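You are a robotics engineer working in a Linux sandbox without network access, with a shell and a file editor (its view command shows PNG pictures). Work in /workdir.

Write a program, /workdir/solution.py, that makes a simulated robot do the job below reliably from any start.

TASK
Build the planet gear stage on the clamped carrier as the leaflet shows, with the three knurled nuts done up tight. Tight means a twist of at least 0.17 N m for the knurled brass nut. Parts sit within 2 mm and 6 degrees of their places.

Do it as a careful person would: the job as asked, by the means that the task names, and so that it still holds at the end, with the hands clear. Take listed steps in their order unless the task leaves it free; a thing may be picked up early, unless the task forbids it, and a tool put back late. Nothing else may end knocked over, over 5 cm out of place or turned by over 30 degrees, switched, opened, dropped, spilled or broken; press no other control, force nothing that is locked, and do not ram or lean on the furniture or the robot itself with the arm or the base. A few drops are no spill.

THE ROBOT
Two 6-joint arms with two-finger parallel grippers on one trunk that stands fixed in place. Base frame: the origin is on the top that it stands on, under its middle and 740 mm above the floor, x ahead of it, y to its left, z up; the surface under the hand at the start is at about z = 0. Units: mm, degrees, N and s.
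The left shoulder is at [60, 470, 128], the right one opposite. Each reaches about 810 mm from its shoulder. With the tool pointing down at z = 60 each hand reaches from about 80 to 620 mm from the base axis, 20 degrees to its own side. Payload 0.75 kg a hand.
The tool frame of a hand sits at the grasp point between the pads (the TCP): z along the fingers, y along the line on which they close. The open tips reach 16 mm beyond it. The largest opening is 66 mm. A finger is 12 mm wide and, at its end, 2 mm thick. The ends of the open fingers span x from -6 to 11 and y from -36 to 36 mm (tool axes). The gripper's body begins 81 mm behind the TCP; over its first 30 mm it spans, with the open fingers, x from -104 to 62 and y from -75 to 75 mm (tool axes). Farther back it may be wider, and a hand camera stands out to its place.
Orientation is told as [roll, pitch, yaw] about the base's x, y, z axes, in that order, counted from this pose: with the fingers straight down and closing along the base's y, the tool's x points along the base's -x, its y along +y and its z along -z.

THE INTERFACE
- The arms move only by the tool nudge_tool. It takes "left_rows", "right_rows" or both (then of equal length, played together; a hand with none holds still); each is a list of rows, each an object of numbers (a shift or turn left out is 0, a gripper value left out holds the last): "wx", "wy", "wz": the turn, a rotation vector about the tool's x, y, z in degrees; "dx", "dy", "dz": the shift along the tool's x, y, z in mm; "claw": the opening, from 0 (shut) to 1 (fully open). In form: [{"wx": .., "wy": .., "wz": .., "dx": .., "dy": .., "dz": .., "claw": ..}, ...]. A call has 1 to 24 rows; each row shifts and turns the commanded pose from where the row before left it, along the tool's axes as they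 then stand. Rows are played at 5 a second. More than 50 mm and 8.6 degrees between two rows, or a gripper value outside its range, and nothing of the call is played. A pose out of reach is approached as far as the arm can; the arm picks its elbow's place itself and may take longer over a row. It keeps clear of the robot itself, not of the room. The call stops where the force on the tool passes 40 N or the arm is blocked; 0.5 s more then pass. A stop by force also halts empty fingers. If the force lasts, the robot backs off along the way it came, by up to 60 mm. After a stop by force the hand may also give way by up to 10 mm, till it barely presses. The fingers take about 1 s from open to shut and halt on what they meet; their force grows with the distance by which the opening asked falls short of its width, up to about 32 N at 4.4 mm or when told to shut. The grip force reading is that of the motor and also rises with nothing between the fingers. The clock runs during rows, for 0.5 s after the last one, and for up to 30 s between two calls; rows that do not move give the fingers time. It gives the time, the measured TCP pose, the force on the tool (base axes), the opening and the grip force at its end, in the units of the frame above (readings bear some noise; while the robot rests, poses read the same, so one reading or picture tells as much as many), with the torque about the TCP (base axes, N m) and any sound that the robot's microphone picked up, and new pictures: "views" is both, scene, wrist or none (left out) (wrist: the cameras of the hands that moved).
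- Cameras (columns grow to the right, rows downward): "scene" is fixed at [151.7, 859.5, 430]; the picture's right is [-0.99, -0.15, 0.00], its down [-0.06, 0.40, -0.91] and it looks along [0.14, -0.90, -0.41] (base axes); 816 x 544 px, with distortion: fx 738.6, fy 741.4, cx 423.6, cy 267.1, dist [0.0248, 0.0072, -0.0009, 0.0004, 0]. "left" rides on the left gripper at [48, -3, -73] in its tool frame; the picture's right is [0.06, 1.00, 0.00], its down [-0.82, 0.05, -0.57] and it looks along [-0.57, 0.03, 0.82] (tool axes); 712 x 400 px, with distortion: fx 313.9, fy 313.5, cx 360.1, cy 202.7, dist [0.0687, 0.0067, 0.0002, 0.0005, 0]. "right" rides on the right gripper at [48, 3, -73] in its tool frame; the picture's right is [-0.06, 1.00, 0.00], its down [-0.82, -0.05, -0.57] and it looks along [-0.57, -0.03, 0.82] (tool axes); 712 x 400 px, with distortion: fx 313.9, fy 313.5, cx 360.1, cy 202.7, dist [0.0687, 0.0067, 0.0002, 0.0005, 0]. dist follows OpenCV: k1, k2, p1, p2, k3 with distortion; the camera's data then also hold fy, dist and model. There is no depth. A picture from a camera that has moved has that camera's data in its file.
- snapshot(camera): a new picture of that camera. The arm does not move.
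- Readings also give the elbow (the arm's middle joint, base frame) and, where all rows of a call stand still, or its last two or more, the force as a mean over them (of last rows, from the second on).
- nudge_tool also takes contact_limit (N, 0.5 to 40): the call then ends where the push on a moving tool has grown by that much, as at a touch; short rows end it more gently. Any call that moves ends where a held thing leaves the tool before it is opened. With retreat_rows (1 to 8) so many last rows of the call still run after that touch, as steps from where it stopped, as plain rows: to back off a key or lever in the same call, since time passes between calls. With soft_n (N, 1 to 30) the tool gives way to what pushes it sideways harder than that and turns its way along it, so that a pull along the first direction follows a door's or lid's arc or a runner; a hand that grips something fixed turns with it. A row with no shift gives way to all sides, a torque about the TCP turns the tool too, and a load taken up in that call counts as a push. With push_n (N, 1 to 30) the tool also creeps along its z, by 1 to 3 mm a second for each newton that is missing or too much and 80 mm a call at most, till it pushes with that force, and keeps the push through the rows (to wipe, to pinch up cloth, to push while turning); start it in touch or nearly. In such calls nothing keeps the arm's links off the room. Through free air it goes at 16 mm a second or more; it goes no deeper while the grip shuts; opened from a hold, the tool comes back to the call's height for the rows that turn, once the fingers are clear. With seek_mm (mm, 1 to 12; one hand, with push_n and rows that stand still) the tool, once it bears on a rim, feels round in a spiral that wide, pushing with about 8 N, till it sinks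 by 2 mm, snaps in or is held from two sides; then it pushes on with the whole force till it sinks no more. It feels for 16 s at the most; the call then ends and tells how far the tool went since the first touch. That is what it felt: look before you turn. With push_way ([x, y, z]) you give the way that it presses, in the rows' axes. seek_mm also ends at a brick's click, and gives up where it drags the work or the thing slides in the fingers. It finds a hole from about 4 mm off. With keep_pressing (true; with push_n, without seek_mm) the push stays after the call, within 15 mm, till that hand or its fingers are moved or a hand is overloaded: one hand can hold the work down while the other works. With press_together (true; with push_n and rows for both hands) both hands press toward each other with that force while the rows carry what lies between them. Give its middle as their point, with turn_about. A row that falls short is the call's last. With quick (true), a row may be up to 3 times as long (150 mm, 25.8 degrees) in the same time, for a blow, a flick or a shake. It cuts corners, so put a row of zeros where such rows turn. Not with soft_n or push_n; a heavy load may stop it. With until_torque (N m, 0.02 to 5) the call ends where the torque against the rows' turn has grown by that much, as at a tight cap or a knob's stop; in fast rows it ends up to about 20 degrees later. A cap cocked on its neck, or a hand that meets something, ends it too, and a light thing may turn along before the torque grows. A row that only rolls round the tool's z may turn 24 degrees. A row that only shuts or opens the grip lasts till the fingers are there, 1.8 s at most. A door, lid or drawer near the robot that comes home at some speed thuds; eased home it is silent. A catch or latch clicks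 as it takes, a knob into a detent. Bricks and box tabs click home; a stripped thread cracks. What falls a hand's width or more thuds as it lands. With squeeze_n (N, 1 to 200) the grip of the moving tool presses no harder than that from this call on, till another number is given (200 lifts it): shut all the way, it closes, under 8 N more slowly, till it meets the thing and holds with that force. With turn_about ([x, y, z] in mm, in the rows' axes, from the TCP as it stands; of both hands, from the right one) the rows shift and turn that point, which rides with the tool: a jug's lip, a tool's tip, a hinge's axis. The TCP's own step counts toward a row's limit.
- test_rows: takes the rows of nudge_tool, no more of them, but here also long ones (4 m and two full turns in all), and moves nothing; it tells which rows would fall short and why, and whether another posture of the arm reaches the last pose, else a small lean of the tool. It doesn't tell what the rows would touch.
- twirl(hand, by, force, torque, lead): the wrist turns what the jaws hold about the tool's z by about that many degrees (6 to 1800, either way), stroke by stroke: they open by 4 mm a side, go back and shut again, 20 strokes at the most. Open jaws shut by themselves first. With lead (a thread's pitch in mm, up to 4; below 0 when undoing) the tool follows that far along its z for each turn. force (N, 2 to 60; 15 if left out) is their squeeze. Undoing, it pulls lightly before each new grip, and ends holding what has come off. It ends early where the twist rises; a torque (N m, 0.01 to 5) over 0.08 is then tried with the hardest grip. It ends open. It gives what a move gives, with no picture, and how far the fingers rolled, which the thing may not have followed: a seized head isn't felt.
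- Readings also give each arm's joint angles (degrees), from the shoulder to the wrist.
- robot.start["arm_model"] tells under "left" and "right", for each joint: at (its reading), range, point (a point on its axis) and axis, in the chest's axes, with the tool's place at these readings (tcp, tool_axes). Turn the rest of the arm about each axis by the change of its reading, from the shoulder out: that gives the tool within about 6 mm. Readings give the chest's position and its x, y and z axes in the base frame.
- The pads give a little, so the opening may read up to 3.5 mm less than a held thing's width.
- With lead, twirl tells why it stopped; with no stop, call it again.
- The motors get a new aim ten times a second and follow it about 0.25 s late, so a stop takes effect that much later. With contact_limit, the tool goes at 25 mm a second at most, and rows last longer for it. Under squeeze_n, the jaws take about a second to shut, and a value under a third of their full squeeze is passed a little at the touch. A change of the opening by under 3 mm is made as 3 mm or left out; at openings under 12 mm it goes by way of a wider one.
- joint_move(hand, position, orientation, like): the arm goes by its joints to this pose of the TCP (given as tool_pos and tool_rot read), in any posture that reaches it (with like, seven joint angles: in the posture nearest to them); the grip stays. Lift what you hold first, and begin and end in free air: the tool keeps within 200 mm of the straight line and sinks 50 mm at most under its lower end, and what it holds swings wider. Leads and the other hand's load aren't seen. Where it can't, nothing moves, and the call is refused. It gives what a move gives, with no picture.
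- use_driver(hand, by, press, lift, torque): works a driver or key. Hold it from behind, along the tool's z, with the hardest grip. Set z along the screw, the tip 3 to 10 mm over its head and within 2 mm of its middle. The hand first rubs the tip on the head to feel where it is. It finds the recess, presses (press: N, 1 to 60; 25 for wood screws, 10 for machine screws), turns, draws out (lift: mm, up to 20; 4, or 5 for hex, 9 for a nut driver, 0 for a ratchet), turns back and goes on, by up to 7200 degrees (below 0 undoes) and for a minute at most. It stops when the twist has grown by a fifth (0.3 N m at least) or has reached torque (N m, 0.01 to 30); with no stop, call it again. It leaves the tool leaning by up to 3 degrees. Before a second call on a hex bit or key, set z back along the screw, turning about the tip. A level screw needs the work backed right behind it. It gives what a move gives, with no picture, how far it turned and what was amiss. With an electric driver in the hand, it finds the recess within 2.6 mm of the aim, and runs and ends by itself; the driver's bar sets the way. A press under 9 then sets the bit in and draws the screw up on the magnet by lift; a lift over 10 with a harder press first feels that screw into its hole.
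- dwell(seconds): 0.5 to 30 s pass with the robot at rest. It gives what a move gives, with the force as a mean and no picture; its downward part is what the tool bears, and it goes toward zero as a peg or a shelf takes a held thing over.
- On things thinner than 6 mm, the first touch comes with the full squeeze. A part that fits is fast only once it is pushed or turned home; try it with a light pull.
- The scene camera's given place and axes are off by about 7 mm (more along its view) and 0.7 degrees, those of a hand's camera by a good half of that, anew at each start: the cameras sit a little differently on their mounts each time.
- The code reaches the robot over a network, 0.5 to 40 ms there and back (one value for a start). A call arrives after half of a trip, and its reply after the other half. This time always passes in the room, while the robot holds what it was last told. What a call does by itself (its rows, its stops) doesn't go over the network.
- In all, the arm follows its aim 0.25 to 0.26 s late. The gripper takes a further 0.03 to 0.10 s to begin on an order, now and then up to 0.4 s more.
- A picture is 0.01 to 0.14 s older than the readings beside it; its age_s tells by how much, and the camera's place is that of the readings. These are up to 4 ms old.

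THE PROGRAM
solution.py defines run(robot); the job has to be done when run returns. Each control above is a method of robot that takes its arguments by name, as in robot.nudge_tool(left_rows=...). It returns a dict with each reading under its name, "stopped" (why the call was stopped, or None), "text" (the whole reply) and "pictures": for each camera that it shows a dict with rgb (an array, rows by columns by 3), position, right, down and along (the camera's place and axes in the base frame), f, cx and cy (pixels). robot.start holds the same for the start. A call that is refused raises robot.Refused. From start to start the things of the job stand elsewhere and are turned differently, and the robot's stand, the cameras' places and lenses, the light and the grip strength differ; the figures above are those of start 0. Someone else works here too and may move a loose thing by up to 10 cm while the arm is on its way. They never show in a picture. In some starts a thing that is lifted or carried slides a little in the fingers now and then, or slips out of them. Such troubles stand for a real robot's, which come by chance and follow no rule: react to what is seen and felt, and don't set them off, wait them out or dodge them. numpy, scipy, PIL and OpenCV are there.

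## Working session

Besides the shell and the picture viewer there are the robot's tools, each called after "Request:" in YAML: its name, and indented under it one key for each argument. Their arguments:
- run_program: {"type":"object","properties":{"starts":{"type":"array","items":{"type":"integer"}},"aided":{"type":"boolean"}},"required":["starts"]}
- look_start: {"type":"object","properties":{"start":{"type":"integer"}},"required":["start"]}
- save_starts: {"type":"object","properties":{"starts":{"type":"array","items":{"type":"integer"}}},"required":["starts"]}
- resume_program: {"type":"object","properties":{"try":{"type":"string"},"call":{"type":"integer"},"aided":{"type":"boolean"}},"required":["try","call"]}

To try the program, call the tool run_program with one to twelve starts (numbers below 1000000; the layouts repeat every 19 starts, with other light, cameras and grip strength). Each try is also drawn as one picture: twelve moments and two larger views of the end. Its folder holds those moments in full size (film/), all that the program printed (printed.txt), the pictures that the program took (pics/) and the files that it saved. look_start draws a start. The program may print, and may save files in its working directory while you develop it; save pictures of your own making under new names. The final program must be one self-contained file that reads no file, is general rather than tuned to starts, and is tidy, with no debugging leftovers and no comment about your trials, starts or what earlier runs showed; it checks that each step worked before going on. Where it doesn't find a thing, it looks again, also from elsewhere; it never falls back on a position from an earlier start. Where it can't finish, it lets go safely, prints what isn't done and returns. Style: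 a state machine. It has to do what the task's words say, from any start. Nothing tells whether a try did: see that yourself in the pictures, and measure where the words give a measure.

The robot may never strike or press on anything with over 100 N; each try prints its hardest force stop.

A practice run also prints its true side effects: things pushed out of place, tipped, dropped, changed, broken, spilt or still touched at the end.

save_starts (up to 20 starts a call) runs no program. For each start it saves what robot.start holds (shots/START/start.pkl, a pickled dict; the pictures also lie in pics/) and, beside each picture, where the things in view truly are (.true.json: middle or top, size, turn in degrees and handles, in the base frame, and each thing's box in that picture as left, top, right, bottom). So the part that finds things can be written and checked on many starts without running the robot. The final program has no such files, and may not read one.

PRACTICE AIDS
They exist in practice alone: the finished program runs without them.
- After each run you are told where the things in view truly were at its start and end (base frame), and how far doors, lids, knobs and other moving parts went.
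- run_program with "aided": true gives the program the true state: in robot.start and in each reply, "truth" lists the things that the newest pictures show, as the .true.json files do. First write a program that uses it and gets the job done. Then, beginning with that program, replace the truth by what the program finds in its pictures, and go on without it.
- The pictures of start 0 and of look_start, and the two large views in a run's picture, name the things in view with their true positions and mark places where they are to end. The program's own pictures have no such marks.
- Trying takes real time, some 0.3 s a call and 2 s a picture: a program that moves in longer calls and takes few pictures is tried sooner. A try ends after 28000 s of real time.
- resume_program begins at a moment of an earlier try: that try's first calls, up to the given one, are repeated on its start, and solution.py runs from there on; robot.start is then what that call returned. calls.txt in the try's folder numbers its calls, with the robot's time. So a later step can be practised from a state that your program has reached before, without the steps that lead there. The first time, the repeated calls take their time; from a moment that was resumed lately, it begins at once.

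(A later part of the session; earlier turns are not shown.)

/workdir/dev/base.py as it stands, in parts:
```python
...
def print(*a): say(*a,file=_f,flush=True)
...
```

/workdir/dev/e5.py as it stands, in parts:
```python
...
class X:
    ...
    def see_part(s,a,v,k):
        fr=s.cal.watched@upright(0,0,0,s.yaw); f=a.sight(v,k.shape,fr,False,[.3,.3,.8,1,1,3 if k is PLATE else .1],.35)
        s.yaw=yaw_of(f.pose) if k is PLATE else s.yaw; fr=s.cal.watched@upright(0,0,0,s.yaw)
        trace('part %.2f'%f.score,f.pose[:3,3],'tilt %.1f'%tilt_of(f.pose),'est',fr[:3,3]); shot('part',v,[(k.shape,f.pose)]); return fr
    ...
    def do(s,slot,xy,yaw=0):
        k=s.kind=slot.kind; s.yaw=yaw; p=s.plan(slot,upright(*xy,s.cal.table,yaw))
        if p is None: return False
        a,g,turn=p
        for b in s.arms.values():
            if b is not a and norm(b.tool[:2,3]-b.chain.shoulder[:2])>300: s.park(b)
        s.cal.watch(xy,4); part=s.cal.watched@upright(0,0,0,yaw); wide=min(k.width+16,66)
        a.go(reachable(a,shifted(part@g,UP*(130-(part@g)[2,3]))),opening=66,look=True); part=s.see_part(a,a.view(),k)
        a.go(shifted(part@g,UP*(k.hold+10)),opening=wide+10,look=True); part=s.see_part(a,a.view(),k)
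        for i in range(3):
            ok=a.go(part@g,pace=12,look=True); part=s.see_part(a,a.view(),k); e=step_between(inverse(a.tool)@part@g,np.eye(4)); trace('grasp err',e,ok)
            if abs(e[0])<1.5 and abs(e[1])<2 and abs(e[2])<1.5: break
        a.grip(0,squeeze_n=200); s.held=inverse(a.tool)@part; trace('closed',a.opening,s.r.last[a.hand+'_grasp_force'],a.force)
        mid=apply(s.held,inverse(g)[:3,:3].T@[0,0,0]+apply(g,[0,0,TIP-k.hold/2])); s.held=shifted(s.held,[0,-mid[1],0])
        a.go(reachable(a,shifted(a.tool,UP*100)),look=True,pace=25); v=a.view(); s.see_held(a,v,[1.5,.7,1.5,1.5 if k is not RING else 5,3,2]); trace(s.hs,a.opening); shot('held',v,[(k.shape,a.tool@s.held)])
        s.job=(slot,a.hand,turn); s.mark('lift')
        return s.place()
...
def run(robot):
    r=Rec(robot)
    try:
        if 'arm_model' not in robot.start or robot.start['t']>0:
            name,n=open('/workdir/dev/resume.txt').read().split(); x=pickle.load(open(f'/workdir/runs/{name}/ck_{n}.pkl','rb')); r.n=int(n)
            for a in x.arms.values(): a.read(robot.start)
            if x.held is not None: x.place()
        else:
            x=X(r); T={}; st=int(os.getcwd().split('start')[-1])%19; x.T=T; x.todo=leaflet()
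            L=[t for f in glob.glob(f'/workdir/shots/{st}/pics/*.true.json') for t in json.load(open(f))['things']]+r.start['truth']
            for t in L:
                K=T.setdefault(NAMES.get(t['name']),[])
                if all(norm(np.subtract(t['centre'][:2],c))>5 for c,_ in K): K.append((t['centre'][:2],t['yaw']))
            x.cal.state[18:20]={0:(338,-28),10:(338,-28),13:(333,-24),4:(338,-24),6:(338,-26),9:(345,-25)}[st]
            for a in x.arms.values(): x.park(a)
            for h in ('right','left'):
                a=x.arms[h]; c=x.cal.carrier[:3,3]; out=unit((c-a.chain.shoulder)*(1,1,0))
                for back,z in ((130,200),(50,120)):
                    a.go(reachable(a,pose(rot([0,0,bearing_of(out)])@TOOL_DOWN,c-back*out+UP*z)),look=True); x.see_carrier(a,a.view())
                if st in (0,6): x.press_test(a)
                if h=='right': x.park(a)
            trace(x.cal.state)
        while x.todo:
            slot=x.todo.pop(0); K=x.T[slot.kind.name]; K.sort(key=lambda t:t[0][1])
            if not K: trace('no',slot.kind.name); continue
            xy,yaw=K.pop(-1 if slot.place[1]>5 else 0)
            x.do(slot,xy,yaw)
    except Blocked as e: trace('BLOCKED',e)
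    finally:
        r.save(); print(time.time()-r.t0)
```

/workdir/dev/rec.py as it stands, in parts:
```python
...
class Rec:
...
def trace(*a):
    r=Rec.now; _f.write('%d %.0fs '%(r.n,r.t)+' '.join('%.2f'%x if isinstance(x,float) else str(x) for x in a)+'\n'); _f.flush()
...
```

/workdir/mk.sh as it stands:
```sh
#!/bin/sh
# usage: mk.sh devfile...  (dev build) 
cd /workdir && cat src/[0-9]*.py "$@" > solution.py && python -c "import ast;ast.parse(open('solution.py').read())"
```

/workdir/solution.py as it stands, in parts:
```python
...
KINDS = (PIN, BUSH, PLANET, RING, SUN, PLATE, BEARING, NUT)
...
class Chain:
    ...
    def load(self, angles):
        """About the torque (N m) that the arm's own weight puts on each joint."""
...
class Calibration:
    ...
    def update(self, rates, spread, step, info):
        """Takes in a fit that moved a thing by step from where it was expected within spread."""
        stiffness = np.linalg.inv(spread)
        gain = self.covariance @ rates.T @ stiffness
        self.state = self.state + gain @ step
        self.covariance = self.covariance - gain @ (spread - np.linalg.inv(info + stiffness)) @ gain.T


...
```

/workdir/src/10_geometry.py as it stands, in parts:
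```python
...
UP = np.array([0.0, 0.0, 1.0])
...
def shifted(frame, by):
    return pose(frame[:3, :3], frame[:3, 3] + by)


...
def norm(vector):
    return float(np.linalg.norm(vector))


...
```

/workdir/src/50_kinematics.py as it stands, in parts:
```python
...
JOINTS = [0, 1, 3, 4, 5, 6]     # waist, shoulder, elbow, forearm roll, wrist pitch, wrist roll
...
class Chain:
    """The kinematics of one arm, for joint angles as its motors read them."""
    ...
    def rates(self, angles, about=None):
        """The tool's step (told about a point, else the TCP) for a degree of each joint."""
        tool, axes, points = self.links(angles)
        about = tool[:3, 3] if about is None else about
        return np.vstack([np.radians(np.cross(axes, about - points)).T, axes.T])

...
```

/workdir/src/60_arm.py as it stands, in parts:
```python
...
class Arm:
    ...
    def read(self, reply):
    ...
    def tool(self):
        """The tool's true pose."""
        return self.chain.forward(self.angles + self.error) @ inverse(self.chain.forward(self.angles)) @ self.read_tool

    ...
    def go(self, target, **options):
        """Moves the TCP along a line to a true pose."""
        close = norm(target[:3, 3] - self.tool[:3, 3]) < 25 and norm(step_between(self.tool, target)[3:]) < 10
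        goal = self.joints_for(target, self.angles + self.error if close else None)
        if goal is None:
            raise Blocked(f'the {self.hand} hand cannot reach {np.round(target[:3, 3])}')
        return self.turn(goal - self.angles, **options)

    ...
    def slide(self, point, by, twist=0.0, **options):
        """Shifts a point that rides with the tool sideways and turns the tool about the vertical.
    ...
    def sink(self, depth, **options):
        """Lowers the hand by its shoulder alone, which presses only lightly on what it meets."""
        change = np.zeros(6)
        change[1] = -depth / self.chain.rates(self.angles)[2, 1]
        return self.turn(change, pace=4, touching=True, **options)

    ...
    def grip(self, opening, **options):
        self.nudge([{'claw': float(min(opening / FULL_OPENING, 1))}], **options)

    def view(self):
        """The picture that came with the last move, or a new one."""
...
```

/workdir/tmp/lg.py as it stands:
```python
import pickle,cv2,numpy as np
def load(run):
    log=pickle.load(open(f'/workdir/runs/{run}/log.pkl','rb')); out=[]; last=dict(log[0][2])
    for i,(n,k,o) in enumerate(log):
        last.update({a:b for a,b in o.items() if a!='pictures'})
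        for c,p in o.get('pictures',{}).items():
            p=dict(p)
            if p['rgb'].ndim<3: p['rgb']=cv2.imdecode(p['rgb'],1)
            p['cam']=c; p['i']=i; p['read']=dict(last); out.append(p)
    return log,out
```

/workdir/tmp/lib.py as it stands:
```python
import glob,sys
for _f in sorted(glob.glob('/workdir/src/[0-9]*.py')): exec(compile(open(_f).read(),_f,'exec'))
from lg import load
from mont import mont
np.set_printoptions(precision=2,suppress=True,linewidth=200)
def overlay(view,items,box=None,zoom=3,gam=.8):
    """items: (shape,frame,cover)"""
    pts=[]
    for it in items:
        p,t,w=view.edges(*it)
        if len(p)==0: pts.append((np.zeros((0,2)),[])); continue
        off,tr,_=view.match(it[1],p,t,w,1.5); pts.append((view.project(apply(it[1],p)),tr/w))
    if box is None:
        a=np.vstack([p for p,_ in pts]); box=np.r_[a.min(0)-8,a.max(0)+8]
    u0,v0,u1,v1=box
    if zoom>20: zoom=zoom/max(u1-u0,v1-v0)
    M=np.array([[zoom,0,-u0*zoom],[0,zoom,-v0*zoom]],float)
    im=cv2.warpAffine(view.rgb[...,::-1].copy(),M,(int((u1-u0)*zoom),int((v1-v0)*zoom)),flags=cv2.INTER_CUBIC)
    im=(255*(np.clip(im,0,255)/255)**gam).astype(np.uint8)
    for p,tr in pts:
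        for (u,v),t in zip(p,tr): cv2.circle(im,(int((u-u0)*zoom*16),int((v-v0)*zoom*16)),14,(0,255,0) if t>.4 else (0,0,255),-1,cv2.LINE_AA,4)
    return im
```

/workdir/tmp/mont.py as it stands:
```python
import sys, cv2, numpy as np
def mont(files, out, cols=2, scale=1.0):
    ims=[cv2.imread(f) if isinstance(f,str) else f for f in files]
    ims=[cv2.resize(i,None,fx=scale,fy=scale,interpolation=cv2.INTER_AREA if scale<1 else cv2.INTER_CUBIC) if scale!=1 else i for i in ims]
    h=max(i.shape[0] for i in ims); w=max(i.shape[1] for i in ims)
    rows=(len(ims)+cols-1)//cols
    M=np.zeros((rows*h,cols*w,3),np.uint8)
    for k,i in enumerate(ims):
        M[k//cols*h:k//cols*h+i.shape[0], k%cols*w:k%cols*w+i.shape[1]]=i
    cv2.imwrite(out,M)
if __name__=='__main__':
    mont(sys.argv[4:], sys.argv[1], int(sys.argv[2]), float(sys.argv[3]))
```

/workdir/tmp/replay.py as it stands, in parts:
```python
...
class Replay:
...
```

Request:
run_program:
  starts: [0,4,6,9]
  aided: true

```text
start 0: the program crashed; ended at 88 s after 47 calls; force stops 0; side effects: pg pin is still touched; picture: runs/007_start0/film.png
truly, at the start (base frame, mm): planet pin middle [326.0, 76.0, 20.0], turned 144.0 degrees; flanged bronze bush middle [471.0, -118.0, 10.0], turned -74.0 degrees; planet gear middle [508.0, 168.0, 8.0], turned -12.0 degrees; planet pin middle [408.0, 383.0, 20.0], turned 68.0 degrees; flanged bronze bush middle [238.0, -109.0, 10.0], turned 102.0 degrees; planet gear middle [187.0, 3.0, 8.0], turned 71.0 degrees; planet pin middle [234.0, 11.0, 20.0], turned 42.0 degrees; flanged bronze bush middle [184.0, 338.0, 10.0], turned -130.0 degrees; planet gear middle [289.0, 178.0, 8.0], turned 31.0 degrees; toothed ring gear middle [138.0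, -270.0, 9.0], turned -43.0 degrees; sun gear shaft middle [397.0, -341.0, 27.0], turned -100.0 degrees; carrier top plate middle [494.0, 61.0, 9.0], turned -73.0 degrees; sun shaft bearing middle [284.0, -204.0, 4.0], turned 136.0 degrees; knurled brass nut middle [380.0, -460.0, 11.0], turned 154.0 degrees; knurled brass nut middle [298.0, -384.0, 11.0], turned -7.0 degrees; knurled brass nut middle [462.0, -353.0, 11.0], turned -166.0 degrees
truly, at the end (base frame, mm): planet pin middle [326.0, 76.0, 20.0], turned 144.0 degrees; flanged bronze bush middle [471.0, -118.0, 10.0], turned -74.0 degrees; planet gear middle [508.0, 168.0, 8.0], turned -12.0 degrees; planet pin middle [408.0, 383.0, 20.0], turned 68.0 degrees; flanged bronze bush middle [238.0, -109.0, 10.0], turned 102.0 degrees; planet gear middle [187.0, 3.0, 8.0], turned 71.0 degrees; planet pin middle [231.0, 11.0, 122.0], turned 42.0 degrees; flanged bronze bush middle [184.0, 338.0, 10.0], turned -130.0 degrees; planet gear middle [289.0, 178.0, 8.0], turned 31.0 degrees; toothed ring gear middle [138.0, -270.0, 9.0], turned -43.0 degrees; sun gear shaft middle [397.0, -341.0, 27.0], turned -100.0 degrees; carrier top plate middle [494.0, 61.0, 9.0], turned -73.0 degrees; sun shaft bearing middle [284.0, -204.0, 4.0], turned 136.0 degrees; knurled brass nut middle [380.0, -460.0, 11.0], turned 154.0 degrees; knurled brass nut middle [298.0, -384.0, 11.0], turned -7.0 degrees; knurled brass nut middle [462.0, -353.0, 11.0], turned -166.0 degrees
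74.43381977081299
Traceback (most recent call last):
  File "solution.py", line 1016, in run
    x.do(slot,xy,yaw)
    ~~~~^^^^^^^^^^^^^
  File "solution.py", line 921, in do
    s.job=(slot,a.hand,turn); s.mark('lift')
                              ~~~~~~^^^^^^^^
  File "solution.py", line 924, in mark
    s.r.save(); pickle.dump(s,open('ck_%d.pkl'%s.r.n,'wb')); trace('CHECKPOINT',name,s.r.n)
                ~~~~~~~~~~~^^^^^^^^^^^^^^^^^^^^^^^^^^^^^^^^
_pickle.PicklingError: Can't pickle <class '<run_path>.X'>: import of module '<run_path>' failed

start 4: the program crashed; ended at 34 s after 14 calls; force stops 0; side effects: pg pin is still touched; picture: runs/007_start4/film.png
truly, at the start (base frame, mm): planet pin middle [199.0, 372.0, 20.0], turned -86.0 degrees; flanged bronze bush middle [460.0, 276.0, 10.0], turned -70.0 degrees; planet gear middle [316.0, 136.0, 8.0], turned -87.0 degrees; planet pin middle [420.0, 7.0, 20.0], turned 86.0 degrees; flanged bronze bush middle [309.0, 196.0, 10.0], turned -126.0 degrees; planet gear middle [477.0, 60.0, 8.0], turned -76.0 degrees; planet pin middle [525.0, 171.0, 20.0], turned -136.0 degrees; flanged bronze bush middle [339.0, 255.0, 10.0], turned -24.0 degrees; planet gear middle [252.0, 330.0, 8.0], turned 16.0 degrees; toothed ring gear middle [283.0, -202.0, 9.0], turned -91.0 degrees; sun gear shaft middle [421.0, -162.0, 27.0], turned 124.0 degrees; carrier top plate middle [223.0, -434.0, 9.0], turned 96.0 degrees; sun shaft bearing middle [568.0, -325.0, 4.0], turned 23.0 degrees; knurled brass nut middle [233.0, -288.0, 11.0], turned 126.0 degrees; knurled brass nut middle [494.0, -41.0, 11.0], turned -103.0 degrees; knurled brass nut middle [338.0, -308.0, 11.0], turned 20.0 degrees
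truly, at the end (base frame, mm): planet pin middle [199.0, 372.0, 20.0], turned -86.0 degrees; flanged bronze bush middle [460.0, 276.0, 10.0], turned -70.0 degrees; planet gear middle [316.0, 136.0, 8.0], turned -87.0 degrees; planet pin middle [419.0, 7.0, 130.0], turned 88.0 degrees; flanged bronze bush middle [309.0, 196.0, 10.0], turned -126.0 degrees; planet gear middle [477.0, 60.0, 8.0], turned -76.0 degrees; planet pin middle [525.0, 171.0, 20.0], turned -136.0 degrees; flanged bronze bush middle [339.0, 255.0, 10.0], turned -24.0 degrees; planet gear middle [252.0, 330.0, 8.0], turned 16.0 degrees; toothed ring gear middle [283.0, -202.0, 9.0], turned -91.0 degrees; sun gear shaft middle [421.0, -162.0, 27.0], turned 124.0 degrees; carrier top plate middle [223.0, -434.0, 9.0], turned 96.0 degrees; sun shaft bearing middle [568.0, -325.0, 4.0], turned 23.0 degrees; knurled brass nut middle [233.0, -288.0, 11.0], turned 126.0 degrees; knurled brass nut middle [494.0, -41.0, 11.0], turned -103.0 degrees; knurled brass nut middle [338.0, -308.0, 11.0], turned 20.0 degrees
39.78344464302063
Traceback (most recent call last):
  File "solution.py", line 1016, in run
    x.do(slot,xy,yaw)
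    ~~~~^^^^^^^^^^^^^
  File "solution.py", line 921, in do
    s.job=(slot,a.hand,turn); s.mark('lift')
                              ~~~~~~^^^^^^^^
  File "solution.py", line 924, in mark
    s.r.save(); pickle.dump(s,open('ck_%d.pkl'%s.r.n,'wb')); trace('CHECKPOINT',name,s.r.n)
                ~~~~~~~~~~~^^^^^^^^^^^^^^^^^^^^^^^^^^^^^^^^
_pickle.PicklingError: Can't pickle <class '<run_path>.X'>: import of module '<run_path>' failed

start 6: the program crashed; ended at 89 s after 48 calls; force stops 0; side effects: pg pin is still touched; picture: runs/007_start6/film.png
truly, at the start (base frame, mm): planet pin middle [357.0, 212.0, 20.0], turned -75.0 degrees; flanged bronze bush middle [415.0, 363.0, 10.0], turned 124.0 degrees; planet gear middle [227.0, 321.0, 8.0], turned 170.0 degrees; planet pin middle [496.0, 163.0, 20.0], turned 143.0 degrees; flanged bronze bush middle [169.0, 32.0, 10.0], turned 14.0 degrees; planet gear middle [430.0, 91.0, 8.0], turned 18.0 degrees; planet pin middle [438.0, -16.0, 20.0], turned -45.0 degrees; flanged bronze bush middle [260.0, 148.0, 10.0], turned -22.0 degrees; planet gear middle [479.0, 262.0, 8.0], turned -49.0 degrees; toothed ring gear middle [127.0, -115.0, 9.0], turned -46.0 degrees; sun gear shaft middle [385.0, -215.0, 27.0], turned -107.0 degrees; carrier top plate middle [421.0, -477.0, 9.0], turned 105.0 degrees; sun shaft bearing middle [444.0, -139.0, 4.0], turned 10.0 degrees; knurled brass nut middle [569.0, -349.0, 11.0], turned -133.0 degrees; knurled brass nut middle [313.0, -159.0, 11.0], turned 131.0 degrees; knurled brass nut middle [229.0, 35.0, 11.0], turned -178.0 degrees
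truly, at the end (base frame, mm): planet pin middle [357.0, 212.0, 20.0], turned -75.0 degrees; flanged bronze bush middle [415.0, 363.0, 10.0], turned 124.0 degrees; planet gear middle [227.0, 321.0, 8.0], turned 170.0 degrees; planet pin middle [496.0, 163.0, 20.0], turned 143.0 degrees; flanged bronze bush middle [169.0, 32.0, 10.0], turned 14.0 degrees; planet gear middle [430.0, 91.0, 8.0], turned 18.0 degrees; planet pin middle [437.0, -12.0, 122.0], turned -46.0 degrees; flanged bronze bush middle [260.0, 148.0, 10.0], turned -22.0 degrees; planet gear middle [479.0, 262.0, 8.0], turned -49.0 degrees; toothed ring gear middle [127.0, -115.0, 9.0], turned -46.0 degrees; sun gear shaft middle [385.0, -215.0, 27.0], turned -107.0 degrees; carrier top plate middle [421.0, -477.0, 9.0], turned 105.0 degrees; sun shaft bearing middle [444.0, -139.0, 4.0], turned 10.0 degrees; knurled brass nut middle [569.0, -349.0, 11.0], turned -133.0 degrees; knurled brass nut middle [313.0, -159.0, 11.0], turned 131.0 degrees; knurled brass nut middle [229.0, 35.0, 11.0], turned -178.0 degrees
83.52754974365234
Traceback (most recent call last):
  File "solution.py", line 1016, in run
    x.do(slot,xy,yaw)
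    ~~~~^^^^^^^^^^^^^
  File "solution.py", line 921, in do
    s.job=(slot,a.hand,turn); s.mark('lift')
                              ~~~~~~^^^^^^^^
  File "solution.py", line 924, in mark
    s.r.save(); pickle.dump(s,open('ck_%d.pkl'%s.r.n,'wb')); trace('CHECKPOINT',name,s.r.n)
                ~~~~~~~~~~~^^^^^^^^^^^^^^^^^^^^^^^^^^^^^^^^
_pickle.PicklingError: Can't pickle <class '<run_path>.X'>: import of module '<run_path>' failed

start 9: the program crashed; ended at 35 s after 15 calls; force stops 0; side effects: pg pin is still touched; picture: runs/007_start9/film.png
truly, at the start (base frame, mm): planet pin middle [175.0, 272.0, 20.0], turned 177.0 degrees; flanged bronze bush middle [481.0, -125.0, 10.0], turned 157.0 degrees; planet gear middle [519.0, 225.0, 8.0], turned 88.0 degrees; planet pin middle [221.0, 20.0, 20.0], turned 126.0 degrees; flanged bronze bush middle [460.0, 60.0, 10.0], turned 115.0 degrees; planet gear middle [222.0, 272.0, 8.0], turned 162.0 degrees; planet pin middle [431.0, 99.0, 20.0], turned 115.0 degrees; flanged bronze bush middle [323.0, 324.0, 10.0], turned -70.0 degrees; planet gear middle [307.0, 273.0, 8.0], turned 79.0 degrees; toothed ring gear middle [243.0, -255.0, 9.0], turned 157.0 degrees; sun gear shaft middle [280.0, -374.0, 27.0], turned 110.0 degrees; carrier top plate middle [374.0, -194.0, 9.0], turned -79.0 degrees; sun shaft bearing middle [204.0, -40.0, 4.0], turned 78.0 degrees; knurled brass nut middle [423.0, -441.0, 11.0], turned 157.0 degrees; knurled brass nut middle [103.0, -186.0, 11.0], turned -20.0 degrees; knurled brass nut middle [430.0, -335.0, 11.0], turned -12.0 degrees
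truly, at the end (base frame, mm): planet pin middle [175.0, 272.0, 20.0], turned 177.0 degrees; flanged bronze bush middle [481.0, -125.0, 10.0], turned 157.0 degrees; planet gear middle [519.0, 225.0, 8.0], turned 88.0 degrees; planet pin middle [214.0, 23.0, 116.0], turned 128.0 degrees; flanged bronze bush middle [460.0, 60.0, 10.0], turned 115.0 degrees; planet gear middle [222.0, 272.0, 8.0], turned 162.0 degrees; planet pin middle [431.0, 99.0, 20.0], turned 115.0 degrees; flanged bronze bush middle [323.0, 324.0, 10.0], turned -70.0 degrees; planet gear middle [307.0, 273.0, 8.0], turned 79.0 degrees; toothed ring gear middle [243.0, -255.0, 9.0], turned 157.0 degrees; sun gear shaft middle [280.0, -374.0, 27.0], turned 110.0 degrees; carrier top plate middle [374.0, -194.0, 9.0], turned -79.0 degrees; sun shaft bearing middle [204.0, -40.0, 4.0], turned 78.0 degrees; knurled brass nut middle [423.0, -441.0, 11.0], turned 157.0 degrees; knurled brass nut middle [103.0, -186.0, 11.0], turned -20.0 degrees; knurled brass nut middle [430.0, -335.0, 11.0], turned -12.0 degrees
38.01909875869751
Traceback (most recent call last):
  File "solution.py", line 1016, in run
    x.do(slot,xy,yaw)
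    ~~~~^^^^^^^^^^^^^
  File "solution.py", line 921, in do
    s.job=(slot,a.hand,turn); s.mark('lift')
                              ~~~~~~^^^^^^^^
  File "solution.py", line 924, in mark
    s.r.save(); pickle.dump(s,open('ck_%d.pkl'%s.r.n,'wb')); trace('CHECKPOINT',name,s.r.n)
                ~~~~~~~~~~~^^^^^^^^^^^^^^^^^^^^^^^^^^^^^^^^
_pickle.PicklingError: Can't pickle <class '<run_path>.X'>: import of module '<run_path>' failed
```

```bash
cd /workdir; cat >> dev/rec.py <<'E'
class _P(pickle.Pickler):
    def persistent_id(s,o):
        if isinstance(o,type) and globals().get(o.__name__) is o and o.__module__==_P.__module__: return ('c',o.__name__)
        if isinstance(o,Kind): return ('k',o.name)
        if isinstance(o,Rec): return ('r','')
class _U(pickle.Unpickler):
    def persistent_load(s,p): return globals()[p[1]] if p[0]=='c' else Rec.now if p[0]=='r' else next(k for k in KINDS if k.name==p[1])
import io
def _make(c,d):
    o=object.__new__(c); o.__dict__.update(d); return o
class _P(_P):
    def persistent_id(s,o):
        if o is _make: return ('c','_make')
        return super().persistent_id(o)
    def reducer_override(s,o):
        if not isinstance(o,type) and type(o).__module__==_P.__module__ and hasattr(o,'__dict__') and not callable(o): return (_make,(type(o),{}),{k:v for k,v in o.__dict__.items() if k not in('picture','last_view')})
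        return NotImplemented
def dump(o,name):
    with open(name,'wb') as f: _P(f).dump(o)
def undump(name): return _U(open(name,'rb')).load()
E
sed -i "s/pickle.dump(s,open('ck_%d.pkl'%s.r.n,'wb'))/dump(s,'ck_%d.pkl'%s.r.n)/; s/x=pickle.load(open(f'\/workdir\/runs\/{name}\/ck_{n}.pkl','rb'))/x=undump(f'\/workdir\/runs\/{name}\/ck_{n}.pkl')/; s/    except Blocked as e: trace('BLOCKED',e)/    except Exception:\n        import traceback; trace(traceback.format_exc())/; s/if st in (0,6): x.press_test/if st in (): x.press_test/" dev/e5.py; ./mk.sh dev/rec.py dev/e5.py
grep -h PRESS runs/007_start0/out.txt runs/007_start6/out.txt | cut -c1-200
mkdir -p /tmp/rp/start4; cd /tmp/rp/start4; python - <<'E'
import sys,runpy; sys.path.insert(0,'/workdir/tmp')
from replay import *
g=runpy.run_path('/workdir/solution.py')
try: g['run'](Replay('007_start4'))
except Stop: print('stop')
x=g['undump']('ck_14.pkl'); print(x.held,x.job[0].kind.name,x.arms['left'].calibration is x.cal)
E
```

```text
8 18s PRESS free [ 1.25 -0.83 -0.24] c-q [ 0.19  0.2   0.83  0.12 -0.56 -0.01] F [0.4 0.5 3.9] tau [-0.03 -1.9  -1.28  0.01 -0.13 -0.  ]
10 21s PRESS 9 [ 0.63 -2.05 -6.53] c-q [ 0.19  0.8   0.43  0.32 -0.16 -0.11] F [-2.8 -4.6  8.7] tau [-0.05 -3.66 -0.67 -0.    1.09  0.  ]
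12 23s PRESS 5 [ 0.64 -1.94 -6.53] c-q [ 0.19  0.72  0.63  0.32 -0.36 -0.11] F [-3.4 -4.6 10.1] tau [ 0.18 -4.29 -0.95  0.09  1.16  0.  ]
14 26s PRESS 10 [ 0.65 -1.85 -6.53] c-q [ 0.19  1.22  0.93  0.32 -0.76 -0.11] F [-5.5 -9.3 14.2] tau [-0.17 -5.8  -0.46 -0.05  2.2   0.  ]
16 29s PRESS 15 [ 0.63 -1.85 -6.61] c-q [ 0.09  2.03  0.93  0.42 -0.66 -0.21] F [ -7.  -11.6  20.7] tau [-0.16 -8.65 -1.37 -0.03  2.76  0.  ]
18 33s PRESS 20 [ 0.65 -1.84 -6.61] c-q [ 0.09  2.63  0.83  0.52 -0.66 -0.21] F [ -7.9 -11.7  24. ] tau [  0.17 -10.14  -2.07   0.11   2.9    0.  ]
20 36s PRESS 25 [ 0.65 -1.76 -6.71] c-q [ 0.09  3.24  0.93  0.42 -0.76 -0.21] F [ -6.9 -12.   33.3] tau [ -0.3  -14.58  -4.71  -0.03   2.86   0.  ]
28 53s PRESS free [-1.34 -0.69 -1.09] c-q [-0.22  0.12  0.88  0.17 -0.61 -0.24] F [-0.2 -0.8  3.7] tau [ 0.29 -1.98 -1.24  0.07 -0.12 -0.  ]
30 56s PRESS 9 [-2.04  0.22 -6.  ] c-q [-0.22  0.9   0.28  0.17 -0.01 -0.24] F [-4.2  8.7  5.5] tau [-0.3  -2.01  1.17 -0.1   1.94  0.  ]
32 58s PRESS 5 [-2.    0.36 -5.95] c-q [-0.12  0.57  0.28  0.17 -0.01 -0.24] F [-0.5 -0.8  5.5] tau [ 0.43 -2.91 -1.71  0.1  -0.09 -0.  ]
34 61s PRESS 10 [-2.    0.36 -5.95] c-q [-0.12  1.22  0.28  0.17 -0.01 -0.24] F [-1.4  1.4 13.4] tau [ 0.28 -6.81 -3.29 -0.02  0.4   0.  ]
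36 64s PRESS 15 [-2.01  0.31 -6.05] c-q [-0.12  1.77  0.38 -0.03 -0.11 -0.14] F [-3.5  5.9 15.6] tau [ 0.09 -7.52 -2.51 -0.07  1.39  0.  ]
38 68s PRESS 20 [-1.95  0.2  -5.94] c-q [-0.12  2.12  0.78 -0.03 -0.61 -0.14] F [-5.8 10.  18.8] tau [ 0.1  -8.77 -2.09 -0.07  2.36  0.  ]
40 71s PRESS 25 [-1.95  0.2  -5.94] c-q [-0.12  2.87  0.78 -0.03 -0.61 -0.04] F [-7.1 12.9 22.4] tau [ -0.05 -10.37  -2.22  -0.14   3.     0.  ]
8 17s PRESS free [0.24 0.09 0.17] c-q [ 0.01  0.33  0.63  0.12 -0.32 -0.34] F [0.5 1.1 2.7] tau [ 0.08 -1.38 -1.11  0.02 -0.22 -0.  ]
10 20s PRESS 9 [-0.06 -1.24 -6.83] c-q [ 0.01  0.62  0.43  0.22 -0.02 -0.04] F [-2.5 -6.1  5. ] tau [-0.57 -1.79  0.71 -0.22  1.34  0.  ]
12 22s PRESS 5 [-0.07 -1.23 -6.85] c-q [ 0.01  0.74  0.63  0.22 -0.32 -0.04] F [ 0.8  0.1 10.6] tau [-0.29 -5.07 -3.   -0.17 -0.01  0.  ]
14 25s PRESS 10 [-0.07 -1.12 -6.75] c-q [ 0.01  1.45  0.73  0.22 -0.42 -0.04] F [-4.7 -6.7 15.1] tau [ 0.15 -6.43 -1.47  0.02  1.77  0.  ]
16 28s PRESS 15 [-0.07 -1.24 -6.76] c-q [ 0.01  1.95  0.83  0.22 -0.52 -0.04] F [-6.4 -9.5 20.1] tau [ 0.11 -8.5  -1.77 -0.01  2.47  0.  ]
18 31s PRESS 20 [-0.1  -1.14 -6.76] c-q [ 0.01  2.56  0.83  0.32 -0.62 -0.14] F [ -7.9 -12.2  26.1] tau [  0.01 -11.06  -2.39  -0.07   3.15   0.  ]
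20 35s PRESS 25 [ 0.02 -1.11 -6.77] c-q [ 0.01  3.07  1.13  0.22 -0.92 -0.14] F [ -9.4 -15.1  28.7] tau [ -0.13 -12.02  -2.08  -0.12   3.84   0.  ]
28 51s PRESS free [ 1.02 -1.11 -0.21] c-q [-0.01  0.02  1.02  0.23 -0.75  0.22] F [ 1.4 -1.6  2.9] tau [-0.22 -1.69 -1.43 -0.1  -0.42  0.  ]
30 54s PRESS 9 [ 0.09  0.56 -5.32] c-q [-0.01  0.91  0.32  0.23 -0.15 -0.08] F [-5.   8.   7.4] tau [ 0.21 -3.01  0.58  0.07  1.88 -0.  ]
32 57s PRESS 5 [ 0.11  0.57 -5.32] c-q [-0.01  0.47  0.32  0.23 -0.15 -0.08] F [-1.8  4.1  8.2] tau [-0.24 -3.86 -1.07 -0.11  0.89  0.  ]
34 60s PRESS 10 [ 0.09  0.56 -5.41] c-q [-0.01  1.13  0.42  0.23 -0.25 -0.08] F [-0.3  0.6 12.5] tau [-0.02 -6.44 -3.39 -0.06  0.14  0.  ]
36 63s PRESS 15 [ 0.19  0.57 -5.42] c-q [-0.01  1.68  0.42  0.23 -0.35 -0.08] F [-1.4  1.9 19.2] tau [ 0.15 -9.77 -4.83 -0.02  0.48  0.  ]
38 66s PRESS 20 [ 0.2   0.57 -5.41] c-q [-0.01  2.13  0.52  0.23 -0.45 -0.08] F [-3.3  5.8 22. ] tau [  0.01 -10.84  -4.38  -0.07   1.36   0.  ]
40 70s PRESS 25 [ 0.28  0.46 -5.39] c-q [-0.01  2.48  1.12  0.23 -1.05 -0.18] F [-9.3 16.2 24.6] tau [  0.06 -11.13  -1.69  -0.03   3.78   0.  ]
7 19s [ -1.    0.9  -0.    1.3  -0.2   2.4  -0.1  -0.    0.   -1.    0.9  -0.    1.8  -1.   -1.3  -0.1  -0.    0.  339.9 -24.1   0.    0.    0.    0. ]
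7 19s PLAN pin 1.25 left (np.int64(60), np.int64(220), -8, 7.168401218361598, 9.999329429707467)
8 24s part 0.61 [423.3   7.5   0.1] tilt 0.3 est [423.3   7.5   0.2]
9 26s part 0.68 [423.1   7.2  -0. ] tilt 0.4 est [423.2   7.2   0.2]
10 28s part 0.70 [422.9   7.1   0.2] tilt 0.3 est [423.    7.2   0.2]
10 28s grasp err [ 2.2  0.3  3.9  0.3  0.4 -0. ] True
11 29s part 0.66 [423.1   7.2   0.2] tilt 0.1 est [423.    7.2   0.1]
11 29s grasp err [1.6 1.4 1.  0.  0.5 0.2] True
12 30s part 0.65 [422.9   7.1   0.1] tilt 0.3 est [423.    7.2   0.1]
12 30s grasp err [-4.5  0.6 -5.6 -0.2 -1.4  0.1] True
13 31s closed 8.70 22.30 [ 11.8 -13.7   0.1]
14 34s held 0.82 n101 [-0.1 -0.2 -0.6  0.3 -0.5 -0.1] 8.80
14 34s CHECKPOINT lift 14
5.815361261367798
stop
[[ 0.8  0.6 -0.2 12.8]
 [ 0.6 -0.8  0.  -0.2]
 [-0.1 -0.1 -1.  45.8]
 [ 0.   0.   0.   1. ]] pin True
```

```bash
cd /workdir/tmp; cat > st.py <<'E'
from lg import load
import numpy as np
np.set_printoptions(precision=1,suppress=True,linewidth=220)
for run,h in (('005_start10','left'),('005_start13','right')):
    log,_=load(run)
    L=[(k['cq'],np.array(o[h+'_joint angles'])[[0,1,3,4,5,6]],o[h+'_tool_pos'],o[h+'_tool_rot']) for n,k,o in log if 'cq' in k]
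    c0=L[0][0]
    for j in (1,2,4):
        seg=L[j*23:(j+1)*23]
        c=np.array([s[0] for s in seg])-c0; q=np.array([s[1] for s in seg])-c0
        print(j,'c ',c[:,j]); 
        for i in (1,2,4): print('  q%d'%i,q[:,i])
E
python st.py
```

```text
1 c  [ 0.3  0.6  0.9  1.2  1.5  1.2  0.9  0.6  0.3  0.  -0.3 -0.6 -0.9 -1.2 -1.5 -1.2 -0.9 -0.6 -0.3  0.   0.3  0.6  0. ]
  q1 [0.9 1.3 1.4 1.6 2.  2.1 2.1 2.1 2.1 2.1 2.1 1.9 1.7 1.5 0.8 0.8 0.8 0.8 0.8 0.8 1.1 1.2 1.4]
  q2 [ 0.2  0.4  0.4  0.4  0.4  0.1  0.2  0.3  0.3  0.3 -0.  -0.3 -0.3 -0.3 -0.   0.1  0.3  0.3  0.4  0.2  0.2  0.2  0.2]
  q4 [ 0.2  0.1  0.1  0.1  0.1  0.4  0.4  0.   0.1  0.1  0.3  0.3  0.3  0.4  0.2  0.  -0.1 -0.1 -0.2  0.   0.1  0.   0.2]
2 c  [ 0.3  0.6  0.9  1.2  1.5  1.2  0.9  0.6  0.3 -0.  -0.3 -0.6 -0.9 -1.2 -1.5 -1.2 -0.9 -0.6 -0.3 -0.   0.3  0.6 -0. ]
  q1 [1.4 1.4 1.4 1.4 1.4 1.3 1.3 1.3 1.3 1.3 1.3 1.3 1.3 1.4 1.4 1.3 1.3 1.3 1.3 1.3 1.2 1.2 1.2]
  q2 [ 0.2  0.4  1.2  1.3  1.6  1.6  1.7  1.3  0.7  0.7  0.5  0.5 -0.2 -1.  -1.1 -1.  -0.6 -0.3 -0.2  0.5  1.   1.5  1.1]
  q4 [ 0.2  0.4  0.   0.  -0.1 -0.1 -0.2  0.   0.2  0.2  0.1  0.   0.   0.4  0.4  0.2  0.  -0.1  0.3 -0.2 -0.3 -0.5 -0.1]
4 c  [ 0.2  0.4  0.6  0.8  1.   0.8  0.6  0.4  0.2  0.  -0.2 -0.4 -0.6 -0.8 -1.  -0.8 -0.6 -0.4 -0.2  0.   0.2  0.4  0. ]
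  q1 [1.1 1.1 1.1 1.1 1.1 1.1 1.1 1.1 1.1 1.1 1.1 1.1 1.1 1.1 1.1 1.1 1.1 1.1 1.1 1.1 1.1 1.1 1.1]
  q2 [0.8 0.9 0.8 0.8 0.9 0.8 0.8 0.8 0.8 0.4 0.5 0.5 0.5 0.3 0.4 0.8 0.7 0.7 1.1 1.1 0.2 0.8 0.5]
  q4 [-0.1 -0.1  0.5  0.5  0.5  0.6  0.5  0.5  0.5  0.5  0.   0.  -0.5 -0.5 -1.1 -1.2 -0.7 -0.7 -0.8 -0.7  0.4  0.   0.1]
1 c  [ 0.3  0.6  0.9  1.2  1.5  1.2  0.9  0.6  0.3  0.  -0.3 -0.6 -0.9 -1.2 -1.5 -1.2 -0.9 -0.6 -0.3  0.   0.3  0.6  0. ]
  q1 [0.7 0.7 1.2 1.5 1.7 1.7 1.7 1.7 1.7 1.7 1.6 1.3 0.9 0.7 0.4 0.4 0.3 0.3 0.3 0.4 0.7 0.8 0.9]
  q2 [0.2 0.3 0.3 0.4 0.4 0.4 0.4 0.4 0.4 0.4 0.4 0.4 0.4 0.4 0.4 0.4 0.4 0.4 0.4 0.4 0.4 0.4 0.4]
  q4 [-0.  -0.2 -0.1 -0.  -0.  -0.   0.1  0.1 -0.   0.1 -0.   0.1  0.1  0.1  0.1 -0.1 -0.2 -0.3 -0.3 -0.  -0.  -0.3  0.2]
2 c  [ 0.3  0.6  0.9  1.2  1.5  1.2  0.9  0.6  0.3 -0.  -0.3 -0.6 -0.9 -1.2 -1.5 -1.2 -0.9 -0.6 -0.3 -0.   0.3  0.6 -0. ]
  q1 [0.9 0.9 0.9 0.9 0.9 0.9 0.9 0.9 0.9 0.9 0.9 0.9 0.9 0.9 0.9 0.9 0.9 0.9 0.9 0.9 0.9 0.9 0.9]
  q2 [ 0.4  0.9  1.2  1.5  1.6  1.6  1.5  1.4  1.   0.8  0.5  0.4 -0.2 -0.4 -0.7 -0.7 -0.7 -0.4 -0.4  0.2  0.4  0.6  0.6]
  q4 [ 0.1 -0.3 -0.3 -0.3  0.1 -0.   0.2 -0.  -0.  -0.  -0.  -0.   0.1  0.2  0.2 -0.1 -0.1 -0.3 -0.  -0.1  0.2 -0.  -0. ]
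4 c  [ 0.2  0.4  0.6  0.8  1.   0.8  0.6  0.4  0.2  0.  -0.2 -0.4 -0.6 -0.8 -1.  -0.8 -0.6 -0.4 -0.2  0.   0.2  0.4  0. ]
  q1 [0.9 0.9 0.9 0.9 0.9 0.9 0.9 0.9 0.9 0.9 0.9 0.9 0.9 0.9 0.9 0.9 0.9 0.9 0.9 0.9 0.9 0.9 0.9]
  q2 [0.4 0.4 0.4 0.4 0.4 0.4 0.4 0.4 0.4 0.4 0.4 0.4 0.4 0.4 0.4 0.4 0.4 0.4 0.4 0.5 0.4 0.4 0.4]
  q4 [-0.1 -0.1  0.7  0.7  0.7  0.7  0.8  0.7  0.7 -0.  -0.  -0.1 -0.1 -0.8 -0.8 -0.8 -0.8 -0.6 -0.6 -0.3 -0.2 -0.   0.2]
```

```bash
cd /workdir/tmp; cat > st.py <<'E'
exec(open('lib.py').read())
np.set_printoptions(precision=1,suppress=True,linewidth=220)
for run,h in (('005_start10','left'),('005_start13','right')):
    log,_=load(run); ch=Chain(log[0][2],h)
    L=[]
    for n,k,o in log:
        if 'cq' in k:
            q=np.array(o[h+'_joint angles'])[JOINTS]; J=ch.rates(q); tau=J[:3].T@o[h+'_wrist_force']*57.3/1000+J[3:].T@o[h+'_wrist_torque']
            L.append((k['cq'],q,tau))
    for j in (1,2,4):
        seg=L[j*23:(j+1)*23]
        d=np.array([s[0]-s[1] for s in seg]); tau=np.array([s[2] for s in seg])
        print('test',j)
        for i in (1,2,4):
            if run=='005_start10' or i==j: print('  c-q%d'%i,d[:,i]); print('  -tau',-tau[:,i], np.round(np.polyfit(d[:,i],-tau[:,i],1),2), round(np.corrcoef(d[:,i],-tau[:,i])[0,1],2))
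E
python st.py
```

```text
test 1
  c-q1 [-0.6 -0.7 -0.5 -0.4 -0.5 -0.9 -1.2 -1.5 -1.8 -2.1 -2.4 -2.5 -2.6 -2.7 -2.3 -2.  -1.7 -1.4 -1.1 -0.8 -0.8 -0.6 -1.4]
  -tau [ 1.3 -1.3 -0.2 -0.4 -0.9 -1.3 -0.5  1.  -1.3 -0.5 -1.9  1.  -0.7 -1.4  1.1  0.2  1.7 -1.  -0.8  2.  -1.5 -0.3 -1.2] [ 0.  -0.3] 0.01
  c-q2 [-0.2 -0.4 -0.4 -0.4 -0.4 -0.1 -0.2 -0.3 -0.3 -0.3  0.   0.3  0.3  0.3  0.  -0.1 -0.3 -0.3 -0.4 -0.2 -0.2 -0.2 -0.2]
  -tau [ 0.6 -3.8 -1.8 -2.  -2.5 -2.9 -0.7  3.1 -0.4  1.1 -1.1  4.3  1.9  1.2  4.4  1.4  3.9 -1.  -1.3  1.8 -3.7 -2.1 -1.6] [5.4 0.8] 0.48
  c-q4 [-0.2 -0.1 -0.1 -0.1 -0.1 -0.4 -0.4 -0.  -0.1 -0.1 -0.3 -0.3 -0.3 -0.4 -0.2 -0.   0.1  0.1  0.2 -0.  -0.1 -0.  -0.2]
  -tau [-0.2 -2.9 -1.7 -1.7 -1.9 -2.  -0.5  2.3  0.4  1.3  0.2  3.7  2.5  2.2  3.7  1.4  2.8 -0.4 -0.8  0.6 -2.7 -1.8 -0.8] [-1.3 -0. ] -0.11
test 2
  c-q1 [-1.4 -1.4 -1.4 -1.4 -1.4 -1.3 -1.3 -1.3 -1.3 -1.3 -1.3 -1.3 -1.3 -1.4 -1.4 -1.3 -1.3 -1.3 -1.3 -1.3 -1.2 -1.2 -1.2]
  -tau [ 1.5 -0.9  1.2  0.2 -0.5  1.2  1.2 -2.1 -0.7 -1.8 -0.3 -0.9 -1.7 -0.4 -1.7  0.9  0.7 -0.  -1.2 -0.5  1.1  1.  -1.8] [ 0.  -0.2] 0.0
  c-q2 [ 0.1  0.2 -0.3 -0.1 -0.1 -0.4 -0.8 -0.7 -0.4 -0.7 -0.8 -1.1 -0.7 -0.2 -0.4 -0.2 -0.3 -0.3 -0.1 -0.5 -0.7 -0.9 -1.1]
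  -tau [ 2.9 -1.6  3.2  1.3 -0.7  2.4  3.4 -2.3 -0.7 -2.1  0.4  0.1 -2.3 -0.1 -1.8  2.2  2.2  0.9 -2.4  0.7  3.1  3.  -2.3] [0.4 0.6] 0.07
  c-q4 [-0.2 -0.4 -0.  -0.   0.1  0.1  0.2 -0.  -0.2 -0.2 -0.1 -0.  -0.  -0.4 -0.4 -0.2 -0.   0.1 -0.3  0.2  0.3  0.5  0.1]
  -tau [ 1.9 -0.9  2.4  1.2 -0.2  1.7  2.5 -1.  -0.3 -1.1  0.4  0.4 -1.4  0.  -0.9  1.6  1.8  0.9 -1.6  1.1  2.4  2.4 -1.3] [3.3 0.7] 0.55
test 4
  c-q1 [-1.1 -1.1 -1.1 -1.1 -1.1 -1.1 -1.1 -1.1 -1.1 -1.1 -1.1 -1.1 -1.1 -1.1 -1.1 -1.1 -1.1 -1.1 -1.1 -1.1 -1.1 -1.1 -1.1]
  -tau [ 1.3  1.  -2.   0.3  1.3 -2.1 -0.6 -1.3 -1.7 -1.6 -0.3 -0.1  0.7 -1.5  1.5  1.8 -1.  -1.  -0.1 -1.2  0.6  1.6 -1.4] [-5445938.  -5773132.8] -0.32
  c-q2 [-0.8 -0.9 -0.8 -0.8 -0.9 -0.8 -0.8 -0.8 -0.8 -0.4 -0.5 -0.5 -0.5 -0.3 -0.4 -0.8 -0.7 -0.7 -1.1 -1.1 -0.2 -0.8 -0.5]
  -tau [ 3.1  2.8 -3.1  1.3  3.  -2.9 -0.2 -1.7 -2.8 -2.6  0.2  0.2  1.8 -3.2  2.6  3.3 -1.8 -1.5  0.8 -0.8  0.1  3.  -2.7] [-2.  -1.4] -0.2
  c-q4 [ 0.3  0.5  0.1  0.3  0.5  0.2  0.1 -0.1 -0.3 -0.5 -0.2 -0.4 -0.1 -0.3  0.1  0.4  0.1  0.3  0.6  0.7 -0.2  0.4 -0.1]
  -tau [ 2.3  2.2 -1.8  1.1  2.2 -1.6 -0.1 -1.  -2.  -1.8  0.2  0.1  1.3 -2.3  1.6  2.2 -1.1 -0.8  0.9  0.  -0.3  2.  -1.8] [ 2.8 -0.2] 0.6
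test 1
  c-q1 [-0.4 -0.1 -0.3 -0.3 -0.2 -0.5 -0.8 -1.1 -1.4 -1.7 -1.9 -1.9 -1.8 -1.9 -1.9 -1.6 -1.2 -0.9 -0.6 -0.4 -0.4 -0.2 -0.9]
  -tau [ 1.1  1.6  0.4 -0.   0.6 -0.  -0.7 -0.5 -0.4 -1.1 -0.7 -0.7 -0.8 -0.7 -1.4  0.2 -0.9  0.9  0.2  0.1 -0.7  0.9 -1.4] [0.8 0.7] 0.67
test 2
  c-q2 [-0.1 -0.3 -0.3 -0.3 -0.1 -0.4 -0.6 -0.8 -0.7 -0.8 -0.8 -1.  -0.7 -0.8 -0.8 -0.5 -0.2 -0.2  0.1 -0.2 -0.1 -0.  -0.6]
  -tau [ 2.8  2.7  2.8  2.4 -0.  -0.5 -3.  -2.2 -2.7 -2.2 -2.9 -2.5 -2.9 -2.3 -2.6  0.3  0.8  2.6  0.6  2.5 -0.3  1.2 -1.6] [5.5 2.3] 0.79
test 4
  c-q4 [ 0.3  0.5 -0.1  0.1  0.3  0.1 -0.2 -0.3 -0.5  0.  -0.2 -0.3 -0.5  0.  -0.2  0.   0.2  0.2  0.4  0.3  0.4  0.4 -0.2]
  -tau [-0.1  1.2 -0.4 -0.2  0.9  0.9 -0.3 -0.7 -1.9  0.5  0.  -0.5 -0.7  0.5  0.2  0.1  0.2  0.1  1.4  0.1  0.7  0.4 -0.7] [ 2. -0.] 0.8
```

```bash
cd /workdir; python - <<'E'
p='dev/e5.py'; s=open(p).read()
a=s.index("        for i in range(3):\n            ok=a.go(part@g,pace=12"); b=s.index("        a.grip(0,squeeze_n")
s=s[:a]+'''        a.go(shifted(part@g,UP*1),pace=8,look=True); part=s.see_part(a,a.view(),k)
        for i in range(3):
            e=a.tool[:3,3]-(part@g)[:3,3]; trace('grasp err',e)
            if e[2]>1.5: a.sink(e[2]-.3)
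            elif norm(e[:2])>1.2: a.slide(a.tool[:3,3],-e[:2])
            else: break
        if i: trace('grasp err',a.tool[:3,3]-(part@g)[:3,3]); part=s.see_part(a,a.view(),k)
'''+s[b:]
open(p,'w').write(s)
E
./mk.sh dev/rec.py dev/e5.py
```

```text
(no output)
```

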